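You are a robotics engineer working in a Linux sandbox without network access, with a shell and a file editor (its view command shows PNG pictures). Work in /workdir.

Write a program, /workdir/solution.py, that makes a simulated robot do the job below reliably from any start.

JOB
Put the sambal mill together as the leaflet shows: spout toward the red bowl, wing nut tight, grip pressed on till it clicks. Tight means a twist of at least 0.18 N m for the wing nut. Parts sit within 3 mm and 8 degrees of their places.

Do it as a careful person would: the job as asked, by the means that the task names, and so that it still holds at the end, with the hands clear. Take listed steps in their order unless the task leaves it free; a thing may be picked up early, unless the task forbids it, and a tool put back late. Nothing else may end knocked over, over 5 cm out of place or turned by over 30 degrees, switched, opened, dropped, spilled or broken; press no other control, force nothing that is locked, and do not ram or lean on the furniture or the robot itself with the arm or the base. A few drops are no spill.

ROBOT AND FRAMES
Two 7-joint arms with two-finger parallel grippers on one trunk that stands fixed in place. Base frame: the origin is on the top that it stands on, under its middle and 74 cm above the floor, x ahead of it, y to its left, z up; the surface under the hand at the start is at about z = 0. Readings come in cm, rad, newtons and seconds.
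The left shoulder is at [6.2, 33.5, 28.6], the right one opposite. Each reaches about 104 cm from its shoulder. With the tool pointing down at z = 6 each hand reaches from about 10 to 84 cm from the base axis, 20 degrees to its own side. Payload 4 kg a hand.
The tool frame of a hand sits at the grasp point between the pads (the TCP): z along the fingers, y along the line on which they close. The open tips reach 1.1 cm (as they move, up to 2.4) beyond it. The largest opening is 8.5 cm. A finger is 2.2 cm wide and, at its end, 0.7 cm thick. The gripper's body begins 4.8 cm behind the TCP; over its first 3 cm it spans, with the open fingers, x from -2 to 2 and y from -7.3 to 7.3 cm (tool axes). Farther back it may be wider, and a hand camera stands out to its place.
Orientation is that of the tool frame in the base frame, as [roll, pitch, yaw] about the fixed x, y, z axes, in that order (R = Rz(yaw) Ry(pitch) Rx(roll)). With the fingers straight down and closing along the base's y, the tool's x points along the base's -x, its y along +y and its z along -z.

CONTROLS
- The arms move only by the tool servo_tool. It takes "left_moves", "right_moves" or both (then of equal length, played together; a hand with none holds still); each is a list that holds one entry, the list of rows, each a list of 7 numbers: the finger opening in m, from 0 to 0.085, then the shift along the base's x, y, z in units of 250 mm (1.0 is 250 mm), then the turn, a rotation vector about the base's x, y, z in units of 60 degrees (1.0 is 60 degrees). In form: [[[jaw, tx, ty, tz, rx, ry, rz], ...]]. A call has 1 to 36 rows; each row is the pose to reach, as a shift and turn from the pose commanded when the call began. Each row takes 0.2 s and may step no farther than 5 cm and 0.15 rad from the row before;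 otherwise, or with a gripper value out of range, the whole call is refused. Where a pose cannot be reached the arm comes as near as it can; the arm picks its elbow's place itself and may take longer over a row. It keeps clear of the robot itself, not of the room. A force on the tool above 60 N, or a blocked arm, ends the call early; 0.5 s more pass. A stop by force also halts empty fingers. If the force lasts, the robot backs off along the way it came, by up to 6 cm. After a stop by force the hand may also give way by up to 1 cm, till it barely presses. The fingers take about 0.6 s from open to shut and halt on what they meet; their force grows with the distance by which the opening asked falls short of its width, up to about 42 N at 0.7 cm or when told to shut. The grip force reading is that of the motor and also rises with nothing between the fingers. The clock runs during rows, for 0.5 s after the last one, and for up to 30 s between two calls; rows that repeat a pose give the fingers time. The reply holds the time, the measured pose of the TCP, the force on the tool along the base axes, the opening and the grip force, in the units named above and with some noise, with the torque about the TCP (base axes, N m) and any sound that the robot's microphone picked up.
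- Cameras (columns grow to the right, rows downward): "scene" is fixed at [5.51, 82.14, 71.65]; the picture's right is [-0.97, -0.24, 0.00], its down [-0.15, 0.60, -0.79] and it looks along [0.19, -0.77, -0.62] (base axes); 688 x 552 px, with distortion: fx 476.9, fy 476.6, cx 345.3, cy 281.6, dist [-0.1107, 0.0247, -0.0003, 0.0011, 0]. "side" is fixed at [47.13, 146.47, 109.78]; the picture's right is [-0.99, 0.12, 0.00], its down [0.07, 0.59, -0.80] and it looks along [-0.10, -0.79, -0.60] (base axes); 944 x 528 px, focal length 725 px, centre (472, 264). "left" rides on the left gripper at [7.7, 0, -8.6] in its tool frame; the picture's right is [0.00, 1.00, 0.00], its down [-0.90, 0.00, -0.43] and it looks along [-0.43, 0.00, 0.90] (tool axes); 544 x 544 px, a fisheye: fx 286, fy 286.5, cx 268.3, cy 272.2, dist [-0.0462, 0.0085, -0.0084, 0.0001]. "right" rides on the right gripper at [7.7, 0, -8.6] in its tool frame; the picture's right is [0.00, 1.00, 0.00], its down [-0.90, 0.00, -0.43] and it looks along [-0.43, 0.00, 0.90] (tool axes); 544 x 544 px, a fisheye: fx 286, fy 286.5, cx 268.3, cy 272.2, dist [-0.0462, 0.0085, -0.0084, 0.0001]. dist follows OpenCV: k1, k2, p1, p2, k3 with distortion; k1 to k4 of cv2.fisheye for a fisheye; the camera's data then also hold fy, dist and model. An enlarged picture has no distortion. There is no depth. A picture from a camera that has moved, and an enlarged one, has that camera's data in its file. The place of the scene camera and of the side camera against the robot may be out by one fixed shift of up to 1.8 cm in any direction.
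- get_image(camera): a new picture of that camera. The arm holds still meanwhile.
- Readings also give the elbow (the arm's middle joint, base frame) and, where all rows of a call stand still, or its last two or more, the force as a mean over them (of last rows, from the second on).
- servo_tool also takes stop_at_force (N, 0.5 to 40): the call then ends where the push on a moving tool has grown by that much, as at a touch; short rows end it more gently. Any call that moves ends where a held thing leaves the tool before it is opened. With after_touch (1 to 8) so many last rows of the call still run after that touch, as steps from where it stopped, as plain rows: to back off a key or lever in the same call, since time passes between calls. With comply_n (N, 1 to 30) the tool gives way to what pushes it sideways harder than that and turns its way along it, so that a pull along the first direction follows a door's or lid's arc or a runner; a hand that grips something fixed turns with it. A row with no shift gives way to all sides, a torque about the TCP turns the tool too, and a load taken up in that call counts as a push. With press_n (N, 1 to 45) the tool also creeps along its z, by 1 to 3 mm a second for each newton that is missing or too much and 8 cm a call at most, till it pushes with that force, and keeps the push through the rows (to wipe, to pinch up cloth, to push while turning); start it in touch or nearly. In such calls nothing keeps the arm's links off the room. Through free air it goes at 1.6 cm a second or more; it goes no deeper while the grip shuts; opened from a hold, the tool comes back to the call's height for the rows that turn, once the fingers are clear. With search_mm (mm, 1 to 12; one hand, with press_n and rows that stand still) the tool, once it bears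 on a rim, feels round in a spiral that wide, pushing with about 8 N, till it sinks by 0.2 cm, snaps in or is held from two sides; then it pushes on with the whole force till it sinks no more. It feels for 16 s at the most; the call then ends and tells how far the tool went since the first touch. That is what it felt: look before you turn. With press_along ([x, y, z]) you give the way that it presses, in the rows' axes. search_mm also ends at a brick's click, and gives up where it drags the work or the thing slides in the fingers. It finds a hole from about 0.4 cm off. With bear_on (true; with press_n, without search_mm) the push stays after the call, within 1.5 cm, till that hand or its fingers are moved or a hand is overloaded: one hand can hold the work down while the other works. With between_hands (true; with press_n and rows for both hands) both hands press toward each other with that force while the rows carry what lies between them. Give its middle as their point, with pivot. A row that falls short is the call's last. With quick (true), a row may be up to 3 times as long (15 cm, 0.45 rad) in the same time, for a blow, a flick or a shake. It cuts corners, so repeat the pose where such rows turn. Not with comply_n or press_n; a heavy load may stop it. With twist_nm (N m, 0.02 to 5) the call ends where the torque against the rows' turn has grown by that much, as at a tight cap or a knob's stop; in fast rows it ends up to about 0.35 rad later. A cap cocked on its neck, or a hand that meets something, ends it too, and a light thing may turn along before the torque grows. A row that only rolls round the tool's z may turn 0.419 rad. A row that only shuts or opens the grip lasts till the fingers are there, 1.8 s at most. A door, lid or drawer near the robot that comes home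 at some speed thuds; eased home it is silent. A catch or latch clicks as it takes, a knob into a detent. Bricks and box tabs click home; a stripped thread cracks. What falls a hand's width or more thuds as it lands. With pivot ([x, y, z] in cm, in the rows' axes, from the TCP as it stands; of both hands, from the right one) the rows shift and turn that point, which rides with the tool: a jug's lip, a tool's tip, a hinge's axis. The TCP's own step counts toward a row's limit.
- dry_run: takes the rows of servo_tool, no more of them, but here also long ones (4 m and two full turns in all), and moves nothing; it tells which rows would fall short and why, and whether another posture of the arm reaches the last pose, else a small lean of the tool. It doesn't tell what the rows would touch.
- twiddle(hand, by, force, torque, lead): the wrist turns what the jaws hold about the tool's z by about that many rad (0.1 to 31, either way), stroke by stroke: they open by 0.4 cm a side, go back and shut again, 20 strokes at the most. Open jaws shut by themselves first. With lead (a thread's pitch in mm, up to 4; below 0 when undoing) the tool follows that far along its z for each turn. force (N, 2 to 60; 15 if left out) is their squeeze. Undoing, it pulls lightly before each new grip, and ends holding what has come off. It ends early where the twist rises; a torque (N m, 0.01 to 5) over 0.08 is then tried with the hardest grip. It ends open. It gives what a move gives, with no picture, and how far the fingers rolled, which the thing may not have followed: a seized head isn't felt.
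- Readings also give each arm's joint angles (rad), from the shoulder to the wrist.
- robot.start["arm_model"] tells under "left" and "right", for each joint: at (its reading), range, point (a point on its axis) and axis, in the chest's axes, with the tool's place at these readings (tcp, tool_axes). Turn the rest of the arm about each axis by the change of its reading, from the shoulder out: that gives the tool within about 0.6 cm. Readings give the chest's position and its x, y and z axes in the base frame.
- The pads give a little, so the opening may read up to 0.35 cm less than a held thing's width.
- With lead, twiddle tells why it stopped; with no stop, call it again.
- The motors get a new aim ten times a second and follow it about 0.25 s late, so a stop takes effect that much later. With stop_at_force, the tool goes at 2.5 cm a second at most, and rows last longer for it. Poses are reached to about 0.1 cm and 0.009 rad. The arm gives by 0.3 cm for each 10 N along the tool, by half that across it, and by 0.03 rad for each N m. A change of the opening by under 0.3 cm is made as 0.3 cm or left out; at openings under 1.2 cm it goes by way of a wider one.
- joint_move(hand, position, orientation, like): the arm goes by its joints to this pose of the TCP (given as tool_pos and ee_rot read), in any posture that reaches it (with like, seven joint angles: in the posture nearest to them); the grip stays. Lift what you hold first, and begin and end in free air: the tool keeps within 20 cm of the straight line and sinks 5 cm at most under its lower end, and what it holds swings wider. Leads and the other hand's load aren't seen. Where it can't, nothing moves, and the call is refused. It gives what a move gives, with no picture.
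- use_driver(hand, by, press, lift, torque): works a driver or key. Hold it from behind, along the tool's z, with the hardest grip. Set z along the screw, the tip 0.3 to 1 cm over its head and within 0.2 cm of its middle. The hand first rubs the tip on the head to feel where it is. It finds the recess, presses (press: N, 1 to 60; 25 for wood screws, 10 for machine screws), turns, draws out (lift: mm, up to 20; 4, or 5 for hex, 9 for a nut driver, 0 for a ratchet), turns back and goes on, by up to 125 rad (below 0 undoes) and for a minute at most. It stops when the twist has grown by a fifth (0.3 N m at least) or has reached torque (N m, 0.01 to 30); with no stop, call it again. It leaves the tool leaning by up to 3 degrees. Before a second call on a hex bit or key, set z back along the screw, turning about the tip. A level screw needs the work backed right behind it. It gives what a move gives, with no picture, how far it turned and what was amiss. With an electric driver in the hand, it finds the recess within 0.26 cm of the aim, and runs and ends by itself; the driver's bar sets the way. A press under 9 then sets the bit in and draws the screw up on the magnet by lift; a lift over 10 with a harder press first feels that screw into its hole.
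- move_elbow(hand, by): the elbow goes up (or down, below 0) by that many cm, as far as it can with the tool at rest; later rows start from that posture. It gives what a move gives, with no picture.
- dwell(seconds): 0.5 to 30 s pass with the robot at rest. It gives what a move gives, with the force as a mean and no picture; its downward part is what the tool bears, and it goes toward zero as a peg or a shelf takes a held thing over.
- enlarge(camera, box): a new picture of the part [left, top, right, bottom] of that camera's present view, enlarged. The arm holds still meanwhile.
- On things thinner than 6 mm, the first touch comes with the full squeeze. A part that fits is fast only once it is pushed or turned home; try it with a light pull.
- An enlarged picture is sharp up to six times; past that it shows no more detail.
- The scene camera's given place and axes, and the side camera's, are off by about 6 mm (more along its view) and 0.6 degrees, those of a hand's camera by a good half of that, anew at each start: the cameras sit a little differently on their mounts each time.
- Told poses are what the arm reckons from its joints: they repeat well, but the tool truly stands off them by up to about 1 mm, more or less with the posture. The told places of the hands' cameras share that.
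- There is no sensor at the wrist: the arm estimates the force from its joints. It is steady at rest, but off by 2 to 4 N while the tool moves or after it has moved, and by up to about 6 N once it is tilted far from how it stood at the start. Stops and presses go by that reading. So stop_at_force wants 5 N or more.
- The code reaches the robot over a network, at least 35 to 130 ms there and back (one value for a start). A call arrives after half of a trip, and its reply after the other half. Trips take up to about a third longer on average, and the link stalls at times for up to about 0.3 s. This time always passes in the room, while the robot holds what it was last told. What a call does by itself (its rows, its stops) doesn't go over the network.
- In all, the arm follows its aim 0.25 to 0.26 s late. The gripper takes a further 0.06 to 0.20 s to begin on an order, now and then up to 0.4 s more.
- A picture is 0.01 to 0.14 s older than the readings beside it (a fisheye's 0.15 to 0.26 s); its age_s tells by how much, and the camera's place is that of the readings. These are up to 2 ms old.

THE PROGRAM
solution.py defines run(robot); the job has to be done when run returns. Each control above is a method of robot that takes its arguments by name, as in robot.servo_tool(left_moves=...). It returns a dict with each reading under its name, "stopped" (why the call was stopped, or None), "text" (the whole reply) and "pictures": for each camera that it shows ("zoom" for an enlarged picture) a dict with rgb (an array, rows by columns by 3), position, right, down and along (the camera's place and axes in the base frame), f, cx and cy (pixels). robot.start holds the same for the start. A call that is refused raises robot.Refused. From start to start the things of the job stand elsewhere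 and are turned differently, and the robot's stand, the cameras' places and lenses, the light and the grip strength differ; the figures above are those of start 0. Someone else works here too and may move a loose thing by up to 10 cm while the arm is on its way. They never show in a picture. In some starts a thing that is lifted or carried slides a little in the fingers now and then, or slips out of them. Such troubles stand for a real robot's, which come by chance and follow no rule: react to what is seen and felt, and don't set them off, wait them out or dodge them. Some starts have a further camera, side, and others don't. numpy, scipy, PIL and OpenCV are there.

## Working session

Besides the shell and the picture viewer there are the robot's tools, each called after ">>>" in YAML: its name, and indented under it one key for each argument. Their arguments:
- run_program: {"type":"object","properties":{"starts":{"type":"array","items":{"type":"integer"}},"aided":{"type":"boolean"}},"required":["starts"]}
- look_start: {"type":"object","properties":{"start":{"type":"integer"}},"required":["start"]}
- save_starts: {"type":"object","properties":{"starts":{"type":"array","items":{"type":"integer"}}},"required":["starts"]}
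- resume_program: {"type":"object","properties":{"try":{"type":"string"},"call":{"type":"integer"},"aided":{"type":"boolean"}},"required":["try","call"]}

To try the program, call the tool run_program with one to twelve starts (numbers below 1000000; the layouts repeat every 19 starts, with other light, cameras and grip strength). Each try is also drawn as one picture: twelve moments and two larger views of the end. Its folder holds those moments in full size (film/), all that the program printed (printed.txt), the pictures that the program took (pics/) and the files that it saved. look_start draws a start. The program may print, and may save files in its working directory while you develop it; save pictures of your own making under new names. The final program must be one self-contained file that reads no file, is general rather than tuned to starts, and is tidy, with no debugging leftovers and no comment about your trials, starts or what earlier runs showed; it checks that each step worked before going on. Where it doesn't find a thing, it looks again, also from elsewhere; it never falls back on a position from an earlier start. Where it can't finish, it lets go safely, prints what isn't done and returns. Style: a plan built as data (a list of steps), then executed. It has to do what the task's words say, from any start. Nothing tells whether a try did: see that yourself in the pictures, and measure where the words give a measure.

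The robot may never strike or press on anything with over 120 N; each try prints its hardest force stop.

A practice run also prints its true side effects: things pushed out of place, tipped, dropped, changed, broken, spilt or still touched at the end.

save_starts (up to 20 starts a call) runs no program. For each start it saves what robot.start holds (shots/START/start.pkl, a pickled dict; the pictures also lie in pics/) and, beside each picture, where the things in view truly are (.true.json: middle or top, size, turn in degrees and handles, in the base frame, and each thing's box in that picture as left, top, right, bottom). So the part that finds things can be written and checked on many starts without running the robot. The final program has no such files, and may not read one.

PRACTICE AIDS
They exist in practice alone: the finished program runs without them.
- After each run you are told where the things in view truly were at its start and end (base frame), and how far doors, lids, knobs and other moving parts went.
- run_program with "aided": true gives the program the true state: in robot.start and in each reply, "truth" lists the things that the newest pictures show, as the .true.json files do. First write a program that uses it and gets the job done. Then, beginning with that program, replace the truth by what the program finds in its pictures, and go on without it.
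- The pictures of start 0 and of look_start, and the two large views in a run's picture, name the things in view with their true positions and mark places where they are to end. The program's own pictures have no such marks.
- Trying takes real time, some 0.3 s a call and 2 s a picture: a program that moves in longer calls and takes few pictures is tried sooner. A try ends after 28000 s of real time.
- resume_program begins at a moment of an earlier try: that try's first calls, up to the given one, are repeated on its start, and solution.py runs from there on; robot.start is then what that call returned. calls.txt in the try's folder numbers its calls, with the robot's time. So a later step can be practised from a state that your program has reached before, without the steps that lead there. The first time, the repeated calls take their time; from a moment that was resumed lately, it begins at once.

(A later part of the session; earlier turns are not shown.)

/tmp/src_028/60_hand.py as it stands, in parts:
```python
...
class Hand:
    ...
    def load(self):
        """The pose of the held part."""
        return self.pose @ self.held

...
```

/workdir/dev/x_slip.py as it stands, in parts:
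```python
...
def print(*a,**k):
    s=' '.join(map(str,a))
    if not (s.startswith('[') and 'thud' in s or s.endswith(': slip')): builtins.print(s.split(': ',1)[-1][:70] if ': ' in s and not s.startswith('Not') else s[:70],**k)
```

```bash
cd /workdir && python -c "
import json; d=json.load(open('shots/0/pics/'+[f for f in __import__('os').listdir('shots/0/pics') if 'scene.true' in f][0])); print(d.keys()); print([ (k,v) for k,v in d.items() if k!='things'] ); print([t for t in d['things'] if t['name']=='crank'])" | cut -c1-700; sed -n '/^== brass spacer in/,/^\[156 /p' runs/030_start79/log.txt | cut -c1-130 | uniq -c | head -30;  grep -B16 "^== brass spacer in" runs/030_start79/log.txt | cut -c1-130 | head -16 | tail -9
```

```text
dict_keys(['time_s', 'things'])
[('time_s', 0.0)]
[{'name': 'crank', 'centre': [41.8, -24.9, 1.5], 'size': [12.4, 2.9, 3.0], 'yaw': 89.0, 'tilt': 0, 'foot_top_z': [0.0, 3.0], 'box': [295, 222, 315, 250]}]
      1 == brass spacer in the lower burr rss 261 cpu 112
      2   REFUSED the right arm refused: it found no way there; nothing moved
      1 [155 380s] r joint  [ 22.45 -43.06  46.74]  F [ 3.3  0.2 -0.9] Mz -0.42 w 8.53 
     10   REFUSED the right arm refused: it found no way there; nothing moved
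      1 [156 386s] l joint  [22.05 -2.15 11.55]  F [-5.3 -5.3  6.5] Mz 0.35 w 6.59 stopped (left hand): the arm was blocked (hand on somet
      1 == brass spacer in the lower burr rss 261 cpu 117
      1 [158 394s] r joint  [ 35.01 -46.57  42.63]  F [1.1 1.3 1.4] Mz -0.03 w 8.53 
      1 [159 395s] l servo  [24.75 -7.1  18.4 ]  F [ 3.5  0.4 -1.1] Mz 0.02 w 3.64 
      1 [160 399s] l joint  [  8.65 -14.33  10.7 ]  F [ 3.3  0.5 -0.8] Mz -0.01 w 3.64 
      1     fit sight brass spacer [-0.11  0.03 -0.06] [0. 0. 0.] sup 0.95
      1 [163 402s] l servo {'stop_at_force': 9.0} [  6.65 -13.09   7.95]  F [ 3.6 -0.6  1. ] Mz 0.13 w 3.64 
      1     fit sight brass spacer [-0.    0.02 -0.05] [0. 0. 0.] sup 0.97
      1 [165 405s] l servo {'stop_at_force': 9.0} [  5.08 -12.     5.67]  F [ 3.1 -1.3  0. ] Mz -0.17 w 3.64 
      1     fit sight brass spacer [-0.04  0.01 -0.07] [0. 0. 0.] sup 0.97
      1 [167 407s] l servo {'stop_at_force': 9.0} [  3.84 -11.07   3.73]  F [ 2.9 -1.8  1.6] Mz -0.12 w 3.64 
      1     fit sight brass spacer [ 0.04 -0.06 -0.04] [0. 0. 0.] sup 0.96
      1 [169 408s] l servo  [  3.8  -11.06   3.73]  F [ 2.8 -1.7  1.8] Mz -0.1 w 2.23 
      1 [170 410s] l servo  [  3.81 -11.06   5.71] z=3.58 F [ 2.  -1.3 -0.3] Mz -0.17 w 2.23 
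      1 [171 411s] l servo  [  3.84 -11.09  12.71] z=10.58 F [2.4 0.2 0.5] Mz -0.02 w 2.23 
      1 [172 414s] l joint  [ 4.44 -1.07 37.68] z=35.55 F [ 1.9 -0.4 -1.2] Mz -0.16 w 2.23 
      1 [173 418s] l joint  [18.6  -2.45 25.96] z=23.83 F [-1.9  1.5  0.3] Mz -0.45 w 2.23 
      1 [174 420s] r servo  [ 34.99 -46.55  42.63]  F [1.2 1.3 1.3] Mz -0.03 w 8.53 
      1 [175 424s] r joint  [ 29.89 -12.78  27.81]  F [ 1.2 -1.4 -0.4] Mz 0.08 w 8.53 
      1     fit fitted brass spacer [-0.11 -0.16  0.21] [0. 0. 0.] sup 0.92 [-0.02  0.1  -0.42] [ 0.   0.1 -0. ]
      1     fit fitted brass spacer [ 0.14  0.08 -0.09] [ 0.3 -0.2 -0. ] sup 0.86 [-0.03  0.03  0.43] [ 0.01  0.1  -0.02]
      1 [179 432s] l servo {'stop_at_force': 12.0} [18.73 -2.28 23.55] z=21.63 F [-1.1  0.2  1. ] Mz -0.39 w 2.23 
      1     fit fitted brass spacer [-0.12 -0.13  0.05] [-0.3  0.1  0. ] sup 0.93 [-0.05  0.05 -0.49] [ 0.01  0.   -0.01]
      1 [182 435s] l servo {'stop_at_force': 12.0} [18.8  -2.13 23.05] z=21.17 F [-0.6  0.4 -1.2] Mz -0.27 w 2.23 
      1 [183 437s] l servo {'stop_at_force': 7.0} [18.8  -2.12 22.87] z=20.99 F [-2.2  0.5  1.1] Mz -0.36 w 2.23 stopped in row 4 (left ha
      1 [184 448s] l servo {'press_n': 7.0, 'search_mm': 2.5} [18.5  -2.48 14.93] z=13.06 F [0.4 1.1 0.9] Mz -0.2 w 2.23 
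    fit fitted lower burr [-0.   -0.05  0.01] [ 0.2  2.  -0. ] sup 0.93 [-0.06 -0.03 -0.01] [ 0.12 -0.03 -0.09]
[147 364s] l servo {'stop_at_force': 12.0} [18.86 -2.96  8.71] z=5.90 F [ 1.   3.5 -2.1] Mz -0.03 w 5.47 
[148 365s] l servo {'stop_at_force': 7.0} [18.86 -2.96  8.61] z=5.79 F [ 1.5  4.  -0.2] Mz -0.05 w 5.47 
    fit fitted lower burr [ 0.01 -0.14  0.18] [ 0.1 -0.1  0. ] sup 0.89 [-0.05  0.08 -0.07] [ 0.13 -0.03 -0.14]
[151 370s] l servo  [18.86 -2.94  8.61]  F [ 1.6 -0.7  0.2] Mz -0.16 w 6.37 
[152 373s] l servo  [18.48 -4.73  9.96]  F [ 2.9  0.  -1.2] Mz 0.07 w 6.37 
    fit inspect lower burr [ 0.01 -0.06 -0.15] [-5.6  0.7 -0. ] sup 0.86
  TRUTH {'centre': [19.0, -2.0, 7.4], 'yaw': -147.0, 'tilt': 0, 'foot_top_z': [5.9, 8.9]}
STATE 2 154
```

```bash
cd /workdir && sed -n '/^== lower burr/,/^\[148 /p' runs/030_start79/log.txt | cut -c1-140 | grep -v "sight\|force': 9" | head -50; grep -n "^15[0-7]" runs/030_start79/calls.txt | cut -c1-330; ls runs/030_start79/ov15*
```

```text
== lower burr on the boss rss 261 cpu 86
[104 276s] r joint  [12.7   1.14 32.37]  F [ 1.4  2.2 -0.4] Mz 0.01 w 1.19 
[105 281s] r joint  [ 35.01 -46.55  42.56]  F [ 1.9  1.2 -0.9] Mz -0.1 w 1.19 
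[106 282s] l servo  [32.43  5.77 27.82]  F [1.7 0.7 0.7] Mz -0.21 w 7.06 
[107 285s] l joint  [33.55 13.98  9.68]  F [1.1 0.6 1.1] Mz 0.01 w 7.06 
[116 296s] l servo  [29.46  9.96  2.72]  F [2.5 0.8 0.3] Mz -0.04 w 5.62 
[117 298s] l servo  [29.43  9.91  4.77] z=2.05 F [ 0.5 -0.5 -3.1] Mz -0.28 w 5.62 
[118 299s] l servo  [29.43  9.93 11.64] z=8.92 F [ 2.2 -0.2 -4.9] Mz -0.2 w 5.62 
[119 304s] l joint  [27.64  5.74 32.35] z=29.81 F [ 0.5  1.1 -4.9] Mz -0.15 w 5.62 
[120 307s] l joint  [18.62 -2.36 26.52] z=23.80 F [ 0.7  1.3 -3.4] Mz -0.23 w 5.62 
[121 308s] r servo  [ 35.02 -46.54  42.55]  F [ 2.1  1.2 -0.9] Mz -0.11 w 8.53 
[122 313s] r joint  [ 28.69 -37.85  32.13]  F [1.5 0.7 0.7] Mz 0.17 w 8.53 
    fit fitted lower burr [0.04 0.04 0.04] [ 0.2  0.3 -0. ] sup 0.90 [-0.04  0.05 -0.07] [0.11 0.08 0.04]
    fit fitted lower burr [-0.11 -0.11  0.06] [0.2 0.3 0. ] sup 0.90 [-0.04  0.05 -0.07] [0.11 0.07 0.03]
[126 321s] l servo {'stop_at_force': 12.0} [18.6  -2.39 24.31] z=21.63 F [ 0.2  0.  -5.2] Mz -0.09 w 5.62 
    fit fitted lower burr [ 0.05  0.03 -0.05] [ 0. -0. -0.] sup 0.91 [-0.04  0.03 -0.02] [0.09 0.05 0.1 ]
[129 324s] l servo {'stop_at_force': 12.0} [18.51 -2.46 23.9 ] z=21.18 F [-1.1 -0.6 -3.3] Mz -0.16 w 5.62 
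[130 332s] l servo {'stop_at_force': 7.0} [18.53 -2.45 16.75] z=14.03 F [-1.   1.  -3.3] Mz -0.27 w 5.62 
[131 339s] l servo {'stop_at_force': 7.0} [18.54 -2.45 10.73] z=8.01 F [-1.1  0.5 -1.1] Mz -0.22 w 5.62 stopped in row 33 (left hand): the f
[132 340s] l servo {'press_n': 5.0} [18.59 -2.49 10.73] z=8.00 F [-1.3  1.4  3.4] Mz -0.16 w 5.62 
[133 342s] l servo {'press_n': 5.0} [18.61 -2.54 10.71] z=7.99 F [0.6 0.4 0.6] Mz -0.2 w 5.62 
[134 343s] l servo {'press_n': 5.0} [18.69 -2.58 10.72] z=8.00 F [-0.8  0.2  0.4] Mz -0.12 w 5.62 
[135 344s] l servo {'press_n': 5.0} [18.73 -2.6  10.71] z=7.99 F [1.4 1.1 2.3] Mz -0.1 w 5.62 
[136 345s] l servo {'press_n': 5.0} [18.78 -2.63 10.68] z=7.96 F [-1.8  1.   1.8] Mz -0.25 w 5.62 
[137 346s] l servo {'press_n': 5.0} [18.81 -2.65 10.62] z=7.89 F [-0.8  1.2 -0.9] Mz -0.06 w 5.62 
[138 348s] l servo {'press_n': 5.0} [18.92 -2.67 10.22] z=7.49 F [-0.3 -2.3 -3.2] Mz -0.03 w 5.62 
[139 350s] l servo {'stop_at_force': 7.0} [18.95 -2.68  8.61] z=5.88 F [-0.5  1.5  0.7] Mz -0.21 w 5.62 
    fit fitted lower burr [ 0.02 -0.02 -0.17] [-1.4  0.1 -0. ] sup 0.62 [-0.06 -0.1  -0.05] [0.21 0.03 0.29]
    fit fitted lower burr [ 0.   -0.13 -0.09] [-8.7  0.   0. ] sup 0.71 [-0.06 -0.08 -0.03] [0.18 0.01 0.13]
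    fit fitted lower burr [ 0.   -0.01  0.01] [ 0.1 -0.5  0. ] sup 0.74 [-0.06 -0.07 -0.05] [0.21 0.03 0.29]
[142 359s] l servo  [18.92 -2.63  9.27] z=6.29 F [ 1.   0.9 -5.5] Mz -0.11 w 5.62 
[143 360s] l servo {'stop_at_force': 12.0} [18.9  -2.9   9.39] z=6.57 F [ 1.1  2.9 -2.3] Mz -0.09 w 5.51 
[144 361s] l servo {'stop_at_force': 12.0} [18.89 -2.97  9.33] z=6.51 F [-1.1  5.6  0. ] Mz -0.14 w 5.47 
    fit fitted lower burr [-0.   -0.05  0.01] [ 0.2  2.  -0. ] sup 0.93 [-0.06 -0.03 -0.01] [ 0.12 -0.03 -0.09]
[147 364s] l servo {'stop_at_force': 12.0} [18.86 -2.96  8.71] z=5.90 F [ 1.   3.5 -2.1] Mz -0.03 w 5.47 
[148 365s] l servo {'stop_at_force': 7.0} [18.86 -2.96  8.61] z=5.79 F [ 1.5  4.  -0.2] Mz -0.05 w 5.47 
150:150 365.3 s enlarge
151:151 369.7 s servo_tool
152:152 373.0 s servo_tool
153:153 373.1 s enlarge
154:154 373.2 s enlarge
155:155 380.3 s joint_move
156:156 385.9 s joint_move
157:157 387.6 s servo_tool
runs/030_start79/ov150_fitted_burr.jpg
runs/030_start79/ov154_inspect_burr.jpg
```

```bash
cd /workdir && wc -l src/*.py && cat src/00_head.py src/10_geom.py src/20_arm.py
```

```text
    36 src/00_head.py
   126 src/10_geom.py
   134 src/20_arm.py
   127 src/30_shapes.py
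   225 src/40_parts.py
   232 src/50_views.py
   133 src/60_hand.py
    93 src/70_routes.py
   114 src/75_survey.py
   173 src/80_cell.py
   168 src/82_find.py
   222 src/85_moves.py
   327 src/90_steps.py
    75 src/95_plan.py
  2185 total
"""Assemble the sambal mill as its leaflet shows.

The hand cameras find the mill and its parts by fitting edge models. Each part
is then picked up, measured in the fingers, lined up with the spindle (or the
crank pin), lowered until it is seated, and checked. The job is the list PLAN
near the end of this file. Lengths are in cm, angles in rad, poses are 4x4.
"""
import itertools
import re
from dataclasses import dataclass, field

import cv2
import numpy as np
from scipy import ndimage
from scipy.sparse import csgraph
from scipy.spatial.transform import Rotation

DEG = np.pi / 180
UP = np.array([0.0, 0.0, 1.0])
AROUND = np.arange(24) * 15 * DEG


class Trouble(Exception):
    """A step did not work out; it may be tried again."""
    cost = 1                  # how many of the step's tries it uses up


class NoWay(Trouble):
    """An arm cannot get to where it should."""


class Missing(Trouble):
    """A search of the whole table has not turned a part up."""
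    cost = 4


# ---------------------------------------------------------------- geometry

def frame(at=(0, 0, 0), yaw=0.0, pitch=0.0, roll=0.0):
    pose = np.eye(4)
    pose[:3, :3] = Rotation.from_euler("xyz", [roll, pitch, yaw]).as_matrix()
    pose[:3, 3] = at
    return pose


def inverse(pose):
    return np.linalg.inv(pose)


def shifted(pose, by):
    pose = pose.copy()
    pose[..., :3, 3] += by
    return pose


def nudged(pose, step):
    """The pose shifted by step[:3] and turned in place by step[3:], in its parent's axes."""
    pose = shifted(pose, step[:3])
    pose[:3, :3] = Rotation.from_rotvec(step[3:]).as_matrix() @ pose[:3, :3]
    return pose


def difference(start, goal):
    """The step that nudges start onto goal."""
    turn = Rotation.from_matrix(goal[:3, :3] @ start[:3, :3].T).as_rotvec()
    return np.r_[goal[:3, 3] - start[:3, 3], turn]


def apply(pose, points):
    if np.ndim(points) == 1:
        return pose[..., :3, :3] @ points + pose[..., :3, 3]
    return np.asarray(points, float) @ np.swapaxes(pose[..., :3, :3], -1, -2) + pose[..., None, :3, 3]


def unit(v):
    return v / np.maximum(np.linalg.norm(v, axis=-1, keepdims=True), 1e-9)


def wrap(angle, period=2 * np.pi):
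    return (angle + period / 2) % period - period / 2


def yaw_of(pose):
    return np.arctan2(pose[1, 0], pose[0, 0])


def bearing(vector):
    return np.arctan2(vector[1], vector[0])


def tilt_of(pose):
    return np.arccos(np.clip(pose[2, 2], -1, 1))


def pointing_down(at, yaw, lean=0.0):
    """A tool pose with the camera side toward yaw and the wrist leaning to that side by lean."""
    return frame(at, yaw, lean) @ frame(roll=np.pi)


def along(a, b, count):
    return np.linspace(np.asarray(a, float), np.asarray(b, float), count)


def balls(centres, radius):
    centres = np.asarray(centres, float).reshape(-1, 3)
    return np.c_[centres, np.full(len(centres), radius)]


def carry(pose, balls):
    return np.c_[apply(pose, balls[:, :3]), balls[:, 3]]


def grid(xs, ys, zs):
    return list(itertools.product(xs, ys, zs))


# ---------------------------------------------------------------- obstacles
# An obstacle is a function that gives the signed distance of points from it.

def _outside(gaps):
    return np.linalg.norm(np.maximum(gaps, 0), axis=-1) + np.minimum(gaps.max(axis=-1), 0)


def box(pose, low, high):
    middle, half = (np.add(high, low) / 2, np.subtract(high, low) / 2)
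    return lambda p: _outside(np.abs((p - pose[:3, 3]) @ pose[:3, :3] - middle) - half)


def drum(pose, radius, bottom, top, bore=-np.inf):
    def distance(p):
        p = (p - pose[:3, 3]) @ pose[:3, :3]
        out = np.hypot(p[..., 0], p[..., 1])
        return _outside(np.stack([np.maximum(out - radius, bore - out),
                                  np.abs(p[..., 2] - (top + bottom) / 2) - (top - bottom) / 2], -1))
    return distance


def rod_distance(p, a, b):
    t = np.clip(np.sum((p - a) * (b - a), -1, keepdims=True)
                / np.maximum(np.sum((b - a) ** 2, -1, keepdims=True), 1e-9), 0, 1)
    return np.linalg.norm(p - a - t * (b - a), axis=-1)


def rod(a, b, radius):
    return lambda p: rod_distance(p, np.asarray(a, float), np.asarray(b, float)) - radius


def wall(point, normal):
    return lambda p: (p - point) @ normal


def padded(obstacle, margin):
    return lambda p: obstacle(p) - margin


TRUNK = [drum(frame(), 5.3, 0, 4.8), drum(frame(), 3.8, 0, 9),
         box(frame(), (-11, -2.9, 7.8), (6.4, 2.9, 10.5)),
         rod((0, 0, 10), (-16, 0, 71), 2.2), rod((-16, 0, 71), (-11, 0, 85), 8)]
TRUNK_BALLS = np.vstack([balls([(0, 0, 1), (0, 0, 3.5)], 5.4), balls(along((-9, 0, 9), (4.5, 0, 9), 5), 3.4),
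                         balls(along((0, 0, 10), (-16, 0, 71), 18), 2.6)])


# ---------------------------------------------------------------- arm and gripper shape

OPEN = 8.5


def fingertip(opening):
    """How far the fingertips reach beyond the TCP."""
    return np.sqrt(5.75 ** 2 - (opening / 2 - 0.57) ** 2) - 3.3


def finger_balls(opening):
    """Balls (x, y, z, radius) in the tool frame that fill both fingers and their links."""
    half, tip = opening / 2, fingertip(opening)
    shut = 0.8 * (1 - opening / OPEN)
    knuckle = (3.06 + 3.15 * np.cos(shut) + 0.61 * np.sin(shut),
               -8.35 + 3.15 * np.sin(shut) - 0.61 * np.cos(shut))
    side = [balls(grid((-0.75, 0, 0.75), [half + 0.35], tip - np.linspace(0.35, 3.4, 6)), 0.37),
            balls(grid((-0.3, 0.3), [half + 0.85], tip - np.array([0.9, 1.9, 2.9])), 0.5)]
    for x in (-1, 1):
        side += [balls(along((1.25 * x, 1.32, -7.75), (0.9 * x, half + 0.75, tip - 4.4), 6), 0.7),
                 balls(along((0.7 * x, half + 2.5, tip - 4.9), (0.7 * x, *knuckle), 5), 0.75)]
    side = np.vstack(side)
    return np.vstack([side, side * (1, -1, 1, 1)])


BODY_BALLS = np.vstack([
    balls(grid([0], (-1.2, 1.2), [-6.2]), 1.5), balls(grid([0], (-2.6, 0, 2.6), [-8.3]), 1.7),
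    balls([(2.8 * np.cos(a), 2.8 * np.sin(a), -10.3) for a in np.arange(8) * np.pi / 4], 1.1),
    balls(along((0, 0, -12.7), (0, 0, -23), 5), 3.95), balls([(0, 0, -26.5)], 4.6),
    balls(grid([-4.85], (-1.1, 0, 1.1), (-8.4, -10, -11.6)), 0.7),
    balls([(8.3, 0, -9.8)], 2.15), balls([(5.3, 0, -11.4)], 0.9),
    balls(grid([6.3], (-3, 0, 3), [-14.8]), 2.1)])


def hand_balls(opening, margin=0.5):
    return np.vstack([finger_balls(opening), BODY_BALLS + (0, 0, 0, margin)])


def _about(axis, angle):
    """Rotation matrices about y (1) or z (2)."""
    i, j = ((2, 0), (0, 1))[axis - 1]
    m = np.zeros(angle.shape + (3, 3))
    m[..., axis, axis] = 1
    m[..., i, i] = m[..., j, j] = np.cos(angle)
    m[..., j, i] = np.sin(angle)
    m[..., i, j] = -np.sin(angle)
    return m


def _zyz(m):
    return np.stack([np.arctan2(m[..., 1, 2], m[..., 0, 2]), np.arccos(np.clip(m[..., 2, 2], -1, 1)),
                     np.arctan2(m[..., 2, 1], -m[..., 2, 0])], -1)


class Arm:
    """The arm as ball joint, hinge and ball joint; sizes come from the robot's own model."""

    def __init__(self, start, side):
        model = start["arm_model"][side]
        chest = frame(start["chest position"])
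        chest[:3, :3] = np.array(start["chest axes"]).T
        points, axes = apply(chest, model["point"]), np.array(model["axis"]) @ chest[:3, :3].T
        links = unit(np.array([UP, points[3] - points[1], points[5] - points[3], points[6] - points[5]]))
        self.signs = np.ones(7)
        self.signs[::2] = np.sign(np.sum(links * axes[::2], axis=1))
        self.shoulder = np.r_[points[0, :2], points[1, 2]]
        self.upper, self.fore = np.linalg.norm(points[[3, 5]] - points[[1, 3]], axis=1)
        self.hand = np.linalg.norm(apply(chest, model["tcp"]) - points[5])
        self.limits = np.array(model["range"])
        self.column = drum(frame(self.shoulder), 5.0, -self.shoulder[2], 6)

    def joints(self, tool, swivel=0.0):
        """Joint angles for tool poses, the elbow swivelled away from its highest place."""
        reach = tool[..., :3, 3] - self.hand * tool[..., :3, 2] - self.shoulder
        line = unit(reach)
        span = np.clip(np.linalg.norm(reach, axis=-1, keepdims=True),
                       self.upper - self.fore + 0.1, self.upper + self.fore - 1e-3)
        out = (self.upper ** 2 + span ** 2 - self.fore ** 2) / (2 * span)
        high = unit(UP - line[..., 2:] * line)
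        aside = np.cos(swivel) * high + np.sin(swivel) * np.cross(line, high)
        elbow = out * line + np.sqrt(self.upper ** 2 - out ** 2) * aside
        upper, fore = unit(elbow), unit(span * line - elbow)
        hinge = unit(np.cross(upper, fore))
        first = _zyz(np.stack([np.cross(hinge, upper), hinge, upper], -1))
        first = np.where(np.abs(first[..., 2:]) > np.pi / 2, wrap(first * (1, -1, 1) + (np.pi, 0, np.pi)), first)
        last = _zyz(np.stack([np.cross(hinge, fore), hinge, fore], -2) @ tool[..., :3, :3] * (-1, -1, 1))
        bend = np.arccos(np.clip(np.sum(upper * fore, -1, keepdims=True), -1, 1))
        return np.concatenate([first, bend, last], -1) * self.signs

    def posture(self, joints):
        """Elbow, wrist and tool pose for joint angles."""
        angles = joints * self.signs
        turn, at, places = np.eye(3), self.shoulder, []
        for k, length in enumerate((self.upper, self.fore, self.hand)):
            turn = turn @ _about(2, angles[..., 2 * k]) @ _about(1, angles[..., 2 * k + 1])
            at = at + length * turn[..., 2]
            places.append(at)
        tool = np.zeros(joints.shape[:-1] + (4, 4))
        tool[..., :3, :3] = turn @ _about(2, angles[..., 6] + np.pi)
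        tool[..., :3, 3], tool[..., 3, 3] = at, 1
        return places[0], places[1], tool

    def slack(self, joints):
        """The least distance of a joint from its stops."""
        room = np.minimum(joints - self.limits[:, 0], self.limits[:, 1] - joints)
        room[..., 3::2] = np.minimum(room[..., 3::2], np.abs(joints[..., 3::2]) - 0.3)
        return room.min(axis=-1)

    def balls(self, joints, opening):
        """Balls in the base frame that cover the arm and its hand."""
        elbow, wrist, tool = self.posture(joints)
        return np.vstack([balls(along(self.shoulder * (1, 1, 0), self.shoulder, 7), 5.0),
                          balls(along(self.shoulder, elbow, 9), 6.0), balls(along(elbow, wrist, 8), 5.5),
                          carry(tool, hand_balls(opening, 0.1))])

    def obstacles(self, joints):
        elbow, wrist, tool = self.posture(joints)
        return [self.column, rod(self.shoulder, elbow, 7), rod(elbow, wrist, 6.5),
                rod(wrist, tool[:3, 3], 5), rod(apply(tool, (2, 0, -14)), apply(tool, (2, 0, -6)), 9.5)]

    def clearance(self, joints, carried, obstacles):
        """The least gap between the arm, with the balls that ride on its tool, and the obstacles."""
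        elbow, wrist, tool = self.posture(joints)
        riding = apply(tool, carried[:, :3])
        share = np.linspace(0, 1, 6)[:, None]
        links = np.concatenate([self.shoulder + (0.4 + 0.6 * share) * (elbow - self.shoulder)[..., None, :],
                                elbow[..., None, :] + share * (wrist - elbow)[..., None, :]], -2)
        centres = np.concatenate([riding, links], -2)
        radii = np.r_[carried[:, 3], np.full(6, 8.0), np.linspace(8.5, 6.5, 6)]
        gaps = [(obstacle(centres) - radii).min(axis=-1) for obstacle in obstacles]
        own = np.minimum(self.column(riding), rod_distance(riding, self.shoulder, elbow[..., None, :]) - 5.5)
        return np.min(gaps + [(own - carried[:, 3]).min(axis=-1) - 1.0], axis=0)
```

```bash
cd /workdir && cat src/60_hand.py src/70_routes.py
```

```text
# ---------------------------------------------------------------- moving a hand

class Hand:
    """One arm with its gripper and camera."""

    def __init__(self, robot, side, readings):
        self.robot, self.side, self.readings = robot, side, readings
        self.arm = Arm(robot.start, side)
        self.lens = Lens(robot.start["pictures"][side])
        self.jaw = OPEN
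        self.aim = self.pose[:3, 3]
        self.stopped = None
        self.sounds = []
        self.other = None
        self.part = None          # what the fingers hold
        self.held = None          # its pose in the tool frame
        self.span = 0.0           # its width between the fingers
        self.doubtful = False     # whether it has to be put down and taken afresh

    def read(self, name):
        return np.array(self.readings[f"{self.side}_{name}"], float)

    @property
    def pose(self):
        roll, pitch, yaw = self.read("ee_rot")
        return frame(self.read("tool_pos"), yaw, pitch, roll)

    @property
    def joints(self):
        return self.read("joint angles")

    @property
    def width(self):
        return float(self.read("width"))

    @property
    def carried(self):
        """The balls that ride on the tool."""
        load = [carry(self.held, self.part.balls())] if self.part else []
        return np.vstack([hand_balls(self.width)] + load)

    @property
    def load(self):
        """The pose of the held part."""
        return self.pose @ self.held

    @property
    def gripping(self):
        return self.part is not None and max(self.span - 0.5, 0.08) < self.width < self.span + 0.5

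    def check_grip(self):
        if not self.gripping:
            raise Trouble(f"the {self.part.name} is not properly in the fingers")

    def call(self, control, **arguments):
        try:
            reply = getattr(self.robot, control)(**arguments)
        except self.robot.Refused as refusal:
            raise Trouble(f"the {self.side} arm refused: {refusal}") from None
        self.readings.update(reply)
        self.stopped = reply["stopped"]
        self.sounds += re.findall(r"heard: (.*)", reply["text"])
        return reply

    def play(self, steps, **options):
        """Run rows, each a shift (cm) and a turn (rad) from where the call begins."""
        rows = [[self.jaw / 100, *map(float, np.r_[step[:3] / 25, step[3:] / (60 * DEG)])] for step in steps]
        self.call("servo_tool", **{f"{self.side}_moves": [rows]}, **options)
        self.note_aim(None if "press_n" in options else self.aim + steps[-1][:3])

    def note_aim(self, aim):
        """Keep track of the commanded place; after a stop or a press it is where the tool stands."""
        here = self.pose[:3, 3]
        self.aim = here if aim is None or self.stopped or np.linalg.norm(aim - here) > 0.25 else aim

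    def shift(self, step, pace=3.0, **options):
        """Go straight by a shift and turn, at pace cm a row; tell whether the whole way was gone."""
        step = np.r_[step, np.zeros(6 - len(step))]
        count = int(np.ceil(max(np.linalg.norm(step[:3]) / pace, np.linalg.norm(step[3:]) / 0.12, 1)))
        for done in range(0, count, 36):
            self.play(np.arange(1, min(36, count - done) + 1)[:, None] * step / count, **options)
            if self.stopped:
                return False
        return True

    def go(self, goal, pace=3.0, **options):
        """Go straight to a pose, and make up once for a miss."""
        for _ in range(2):
            step = np.r_[goal[:3, 3] - self.aim, difference(self.pose, goal)[3:]]
            arrived = self.shift(step, pace, **options)
            miss = np.linalg.norm(goal[:3, 3] - self.pose[:3, 3])
            if miss < 0.14 or not arrived:
                break
            self.aim = self.pose[:3, 3]
        if miss > 0.4 or not arrived:
            raise Trouble(f"the {self.side} hand did not get to its place ({self.stopped or 'it fell short'})")

    def set_jaw(self, opening):
        self.jaw = float(np.clip(opening, 0, OPEN))
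        self.play(np.zeros((2, 6)))

    def swing(self, joints):
        """Go by the joints to a posture."""
        tool = self.arm.posture(joints)[2]
        self.call("joint_move", hand=self.side, position=[float(v) for v in tool[:3, 3]],
                  orientation=[float(v) for v in Rotation.from_matrix(tool[:3, :3]).as_euler("xyz")],
                  like=[float(v) for v in joints])
        self.note_aim(tool[:3, 3])

    def look(self, points=None):
        """The camera's whole view, or an enlarged one round the given points."""
        if points is None:
            picture = self.robot.get_image(camera=self.side)["pictures"][self.side]
        else:
            camera = self.pose @ MOUNT @ self.lens.fix
            pixels = to_pixels(self.lens.data, apply(inverse(camera), points))
            size = np.array(self.lens.size)
            half = np.clip(np.ptp(pixels, axis=0).max() / 2 + 4, size.min() / 12, size.min() / 2)
            middle = np.clip((pixels.min(axis=0) + pixels.max(axis=0)) / 2, half, size - half)
            window = [int(v) for v in np.r_[middle - half, middle + half]]
            picture = self.robot.enlarge(camera=self.side, box=window)["pictures"]["zoom"]
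        return self.view(picture)

    def view(self, picture):
        return View(picture, self.lens, self.width, [self.blockers])

    @property
    def blockers(self):
        """The parts of the robot, other than this gripper, that may stand before its camera."""
        return np.vstack([self.other.arm.balls(self.other.joints, self.other.width),
                          self.arm.balls(self.joints, self.width)[:16], TRUNK_BALLS])


# ---------------------------------------------------------------- routes through free air

JOINT_WEIGHTS = np.array([1, 1.5, 1, 1, 0.5, 0.5, 0.25])
DICE = np.random.default_rng(0)


def leg_is_free(arm, start, goal, carried, obstacles):
    """Whether a straight joint move keeps its distance, and stays as near the direct line as the robot demands."""
    joints = along(start, goal, 3 + int(np.abs((goal - start) * (1, 1, 1, 1, 0.6, 0.6, 0.3)).max() / 0.03))
    path = arm.posture(joints)[2][:, :3, 3]
    if rod_distance(path, path[0], path[-1]).max() > 17 or path[:, 2].min() < path[[0, -1], 2].min() - 4:
        return False
    room = arm.clearance(joints, carried, obstacles)
    near_ends = np.min([room[k] + 0.3 * np.linalg.norm(path - path[k], axis=1) for k in (0, -1)], axis=0)
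    return np.all(room > np.maximum(min(2.8, room[0], room[-1]), np.minimum(near_ends, 0.8)) - 0.3)


def find_route(arm, start, goal, carried, obstacles, extra=0, refused=()):
    """Postures to pass through, the goal last, with straight joint moves between them; none if there is no way.

    So many extra postures are drawn at random, and the refused moves are left out.
    """
    stops = [start, goal]
    for joints in (start, goal):
        tool = arm.posture(joints)[2]
        outward = unit((tool[:3, 3] - arm.shoulder) * (1, 1, 0))
        stops += [arm.joints(shifted(tool, out * outward + rise * UP))
                  for rise in (0, 7, 15, 25, 35) for out in (0, 9, -10, -20)]
    for share in (0, 0.25, 0.5, 0.75, 1):
        between = start + share * (goal - start)
        for lift, bend in ((0.1, 1.3), (0.1, 1.7), (0.4, 1.0), (0.4, 1.5), (-0.15, 1.6), (-0.35, 1.7), (-0.2, 2.1)):
            stops.append(np.array([between[0], lift, 0, bend, 0, min(np.pi - lift - bend, 1.9), between[6]]))
    drawn = np.array(stops)[DICE.integers(len(stops), size=extra)] + DICE.normal(0, 0.15, (extra, 7)) / JOINT_WEIGHTS
    stops = np.vstack([stops, drawn])
    room, tools = arm.clearance(stops, carried, obstacles), arm.posture(stops)[2]
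    upright = tools[:, 2, 2] < max(tools[:2, 2, 2].max(), -0.5) + 0.1
    usable = (np.arange(len(stops)) < 2) | (room > 1.5) & (arm.slack(stops) > 0.03) & upright
    stops = stops[usable]
    cost = 0.3 + np.linalg.norm((stops[:, None] - stops) * JOINT_WEIGHTS, axis=-1) ** (2 if extra else 1)
    for move in refused:
        cost[np.ix_(*(np.abs(stops - end).max(axis=1) < 0.05 for end in move))] = np.inf
    checked = set()
    while len(checked) < 200 + 2 * extra:
        lengths, previous = csgraph.dijkstra(cost, indices=0, return_predecessors=True)
        if not np.isfinite(lengths[1]):
            break
        path = [1]
        while path[0] != 0:
            path.insert(0, previous[path[0]])
        for a, b in zip(path, path[1:]):
            if (a, b) not in checked:
                checked.add((a, b))
                if not leg_is_free(arm, stops[a], stops[b], carried, obstacles):
                    cost[a, b] = np.inf
                    break
        else:
            return [*stops[path[1:-1]], goal]
    return []


def rate_moves(arm, tools, carried, close, others):
    """Judge straight moves, each a row of tool poses: give the first joints and a merit, above 0 if it can be done.

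    The hand may come close to some obstacles; it should keep away from the others.
    """
    best, merit = np.zeros((len(tools), 7)), np.zeros(len(tools))
    if np.all((tools[..., 2, :3] @ carried[:, :3].T + tools[..., 2, 3:] - carried[:, 3]).min(axis=(1, 2)) < 0):
        return best, merit
    for swivel in (0, 0.3, -0.3, 0.65, -0.65):
        joints = arm.joints(tools, swivel)
        miss = np.linalg.norm(arm.posture(joints)[2][..., :3, 3] - tools[..., :3, 3], axis=-1).max(axis=1)
        jump = np.abs(np.diff(joints, axis=1, prepend=joints[:, :1])).max(axis=(1, 2))
        slack = arm.slack(joints).min(axis=1)
        worth = np.flatnonzero((miss < 0.05) & (jump < 1.0) & (slack > 0.07) & (merit < 2.6 - abs(swivel)))
        if not len(worth):
            continue
        touch, room = (arm.clearance(joints[worth], carried, group).min(axis=1) for group in (close, others))
        score = 1 + np.minimum(room / 2.5, 1) + np.minimum(slack[worth] / 0.35, 1) - abs(swivel)
        better = (touch > 0.05) & (room > 0.3) & (score > merit[worth])
        best[worth[better]], merit[worth[better]] = joints[worth[better], 0], score[better]
    return best, merit


def viewpoints(target, azimuths, elevations, distances, aims=(0, 15, -15)):
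    """Tool poses from which the camera looks at the target, off its axis by one of the aims."""
    poses = []
    for azimuth, elevation, distance, aim in itertools.product(azimuths, elevations, distances, aims):
        tool = pointing_down((0, 0, 0), azimuth, (64.5 - elevation + aim) * DEG)
        eye = target + distance * frame(yaw=azimuth, pitch=-elevation * DEG)[:3, 0]
        poses.append(shifted(tool, eye - (tool @ MOUNT)[:3, 3]))
    return np.array(poses)
```

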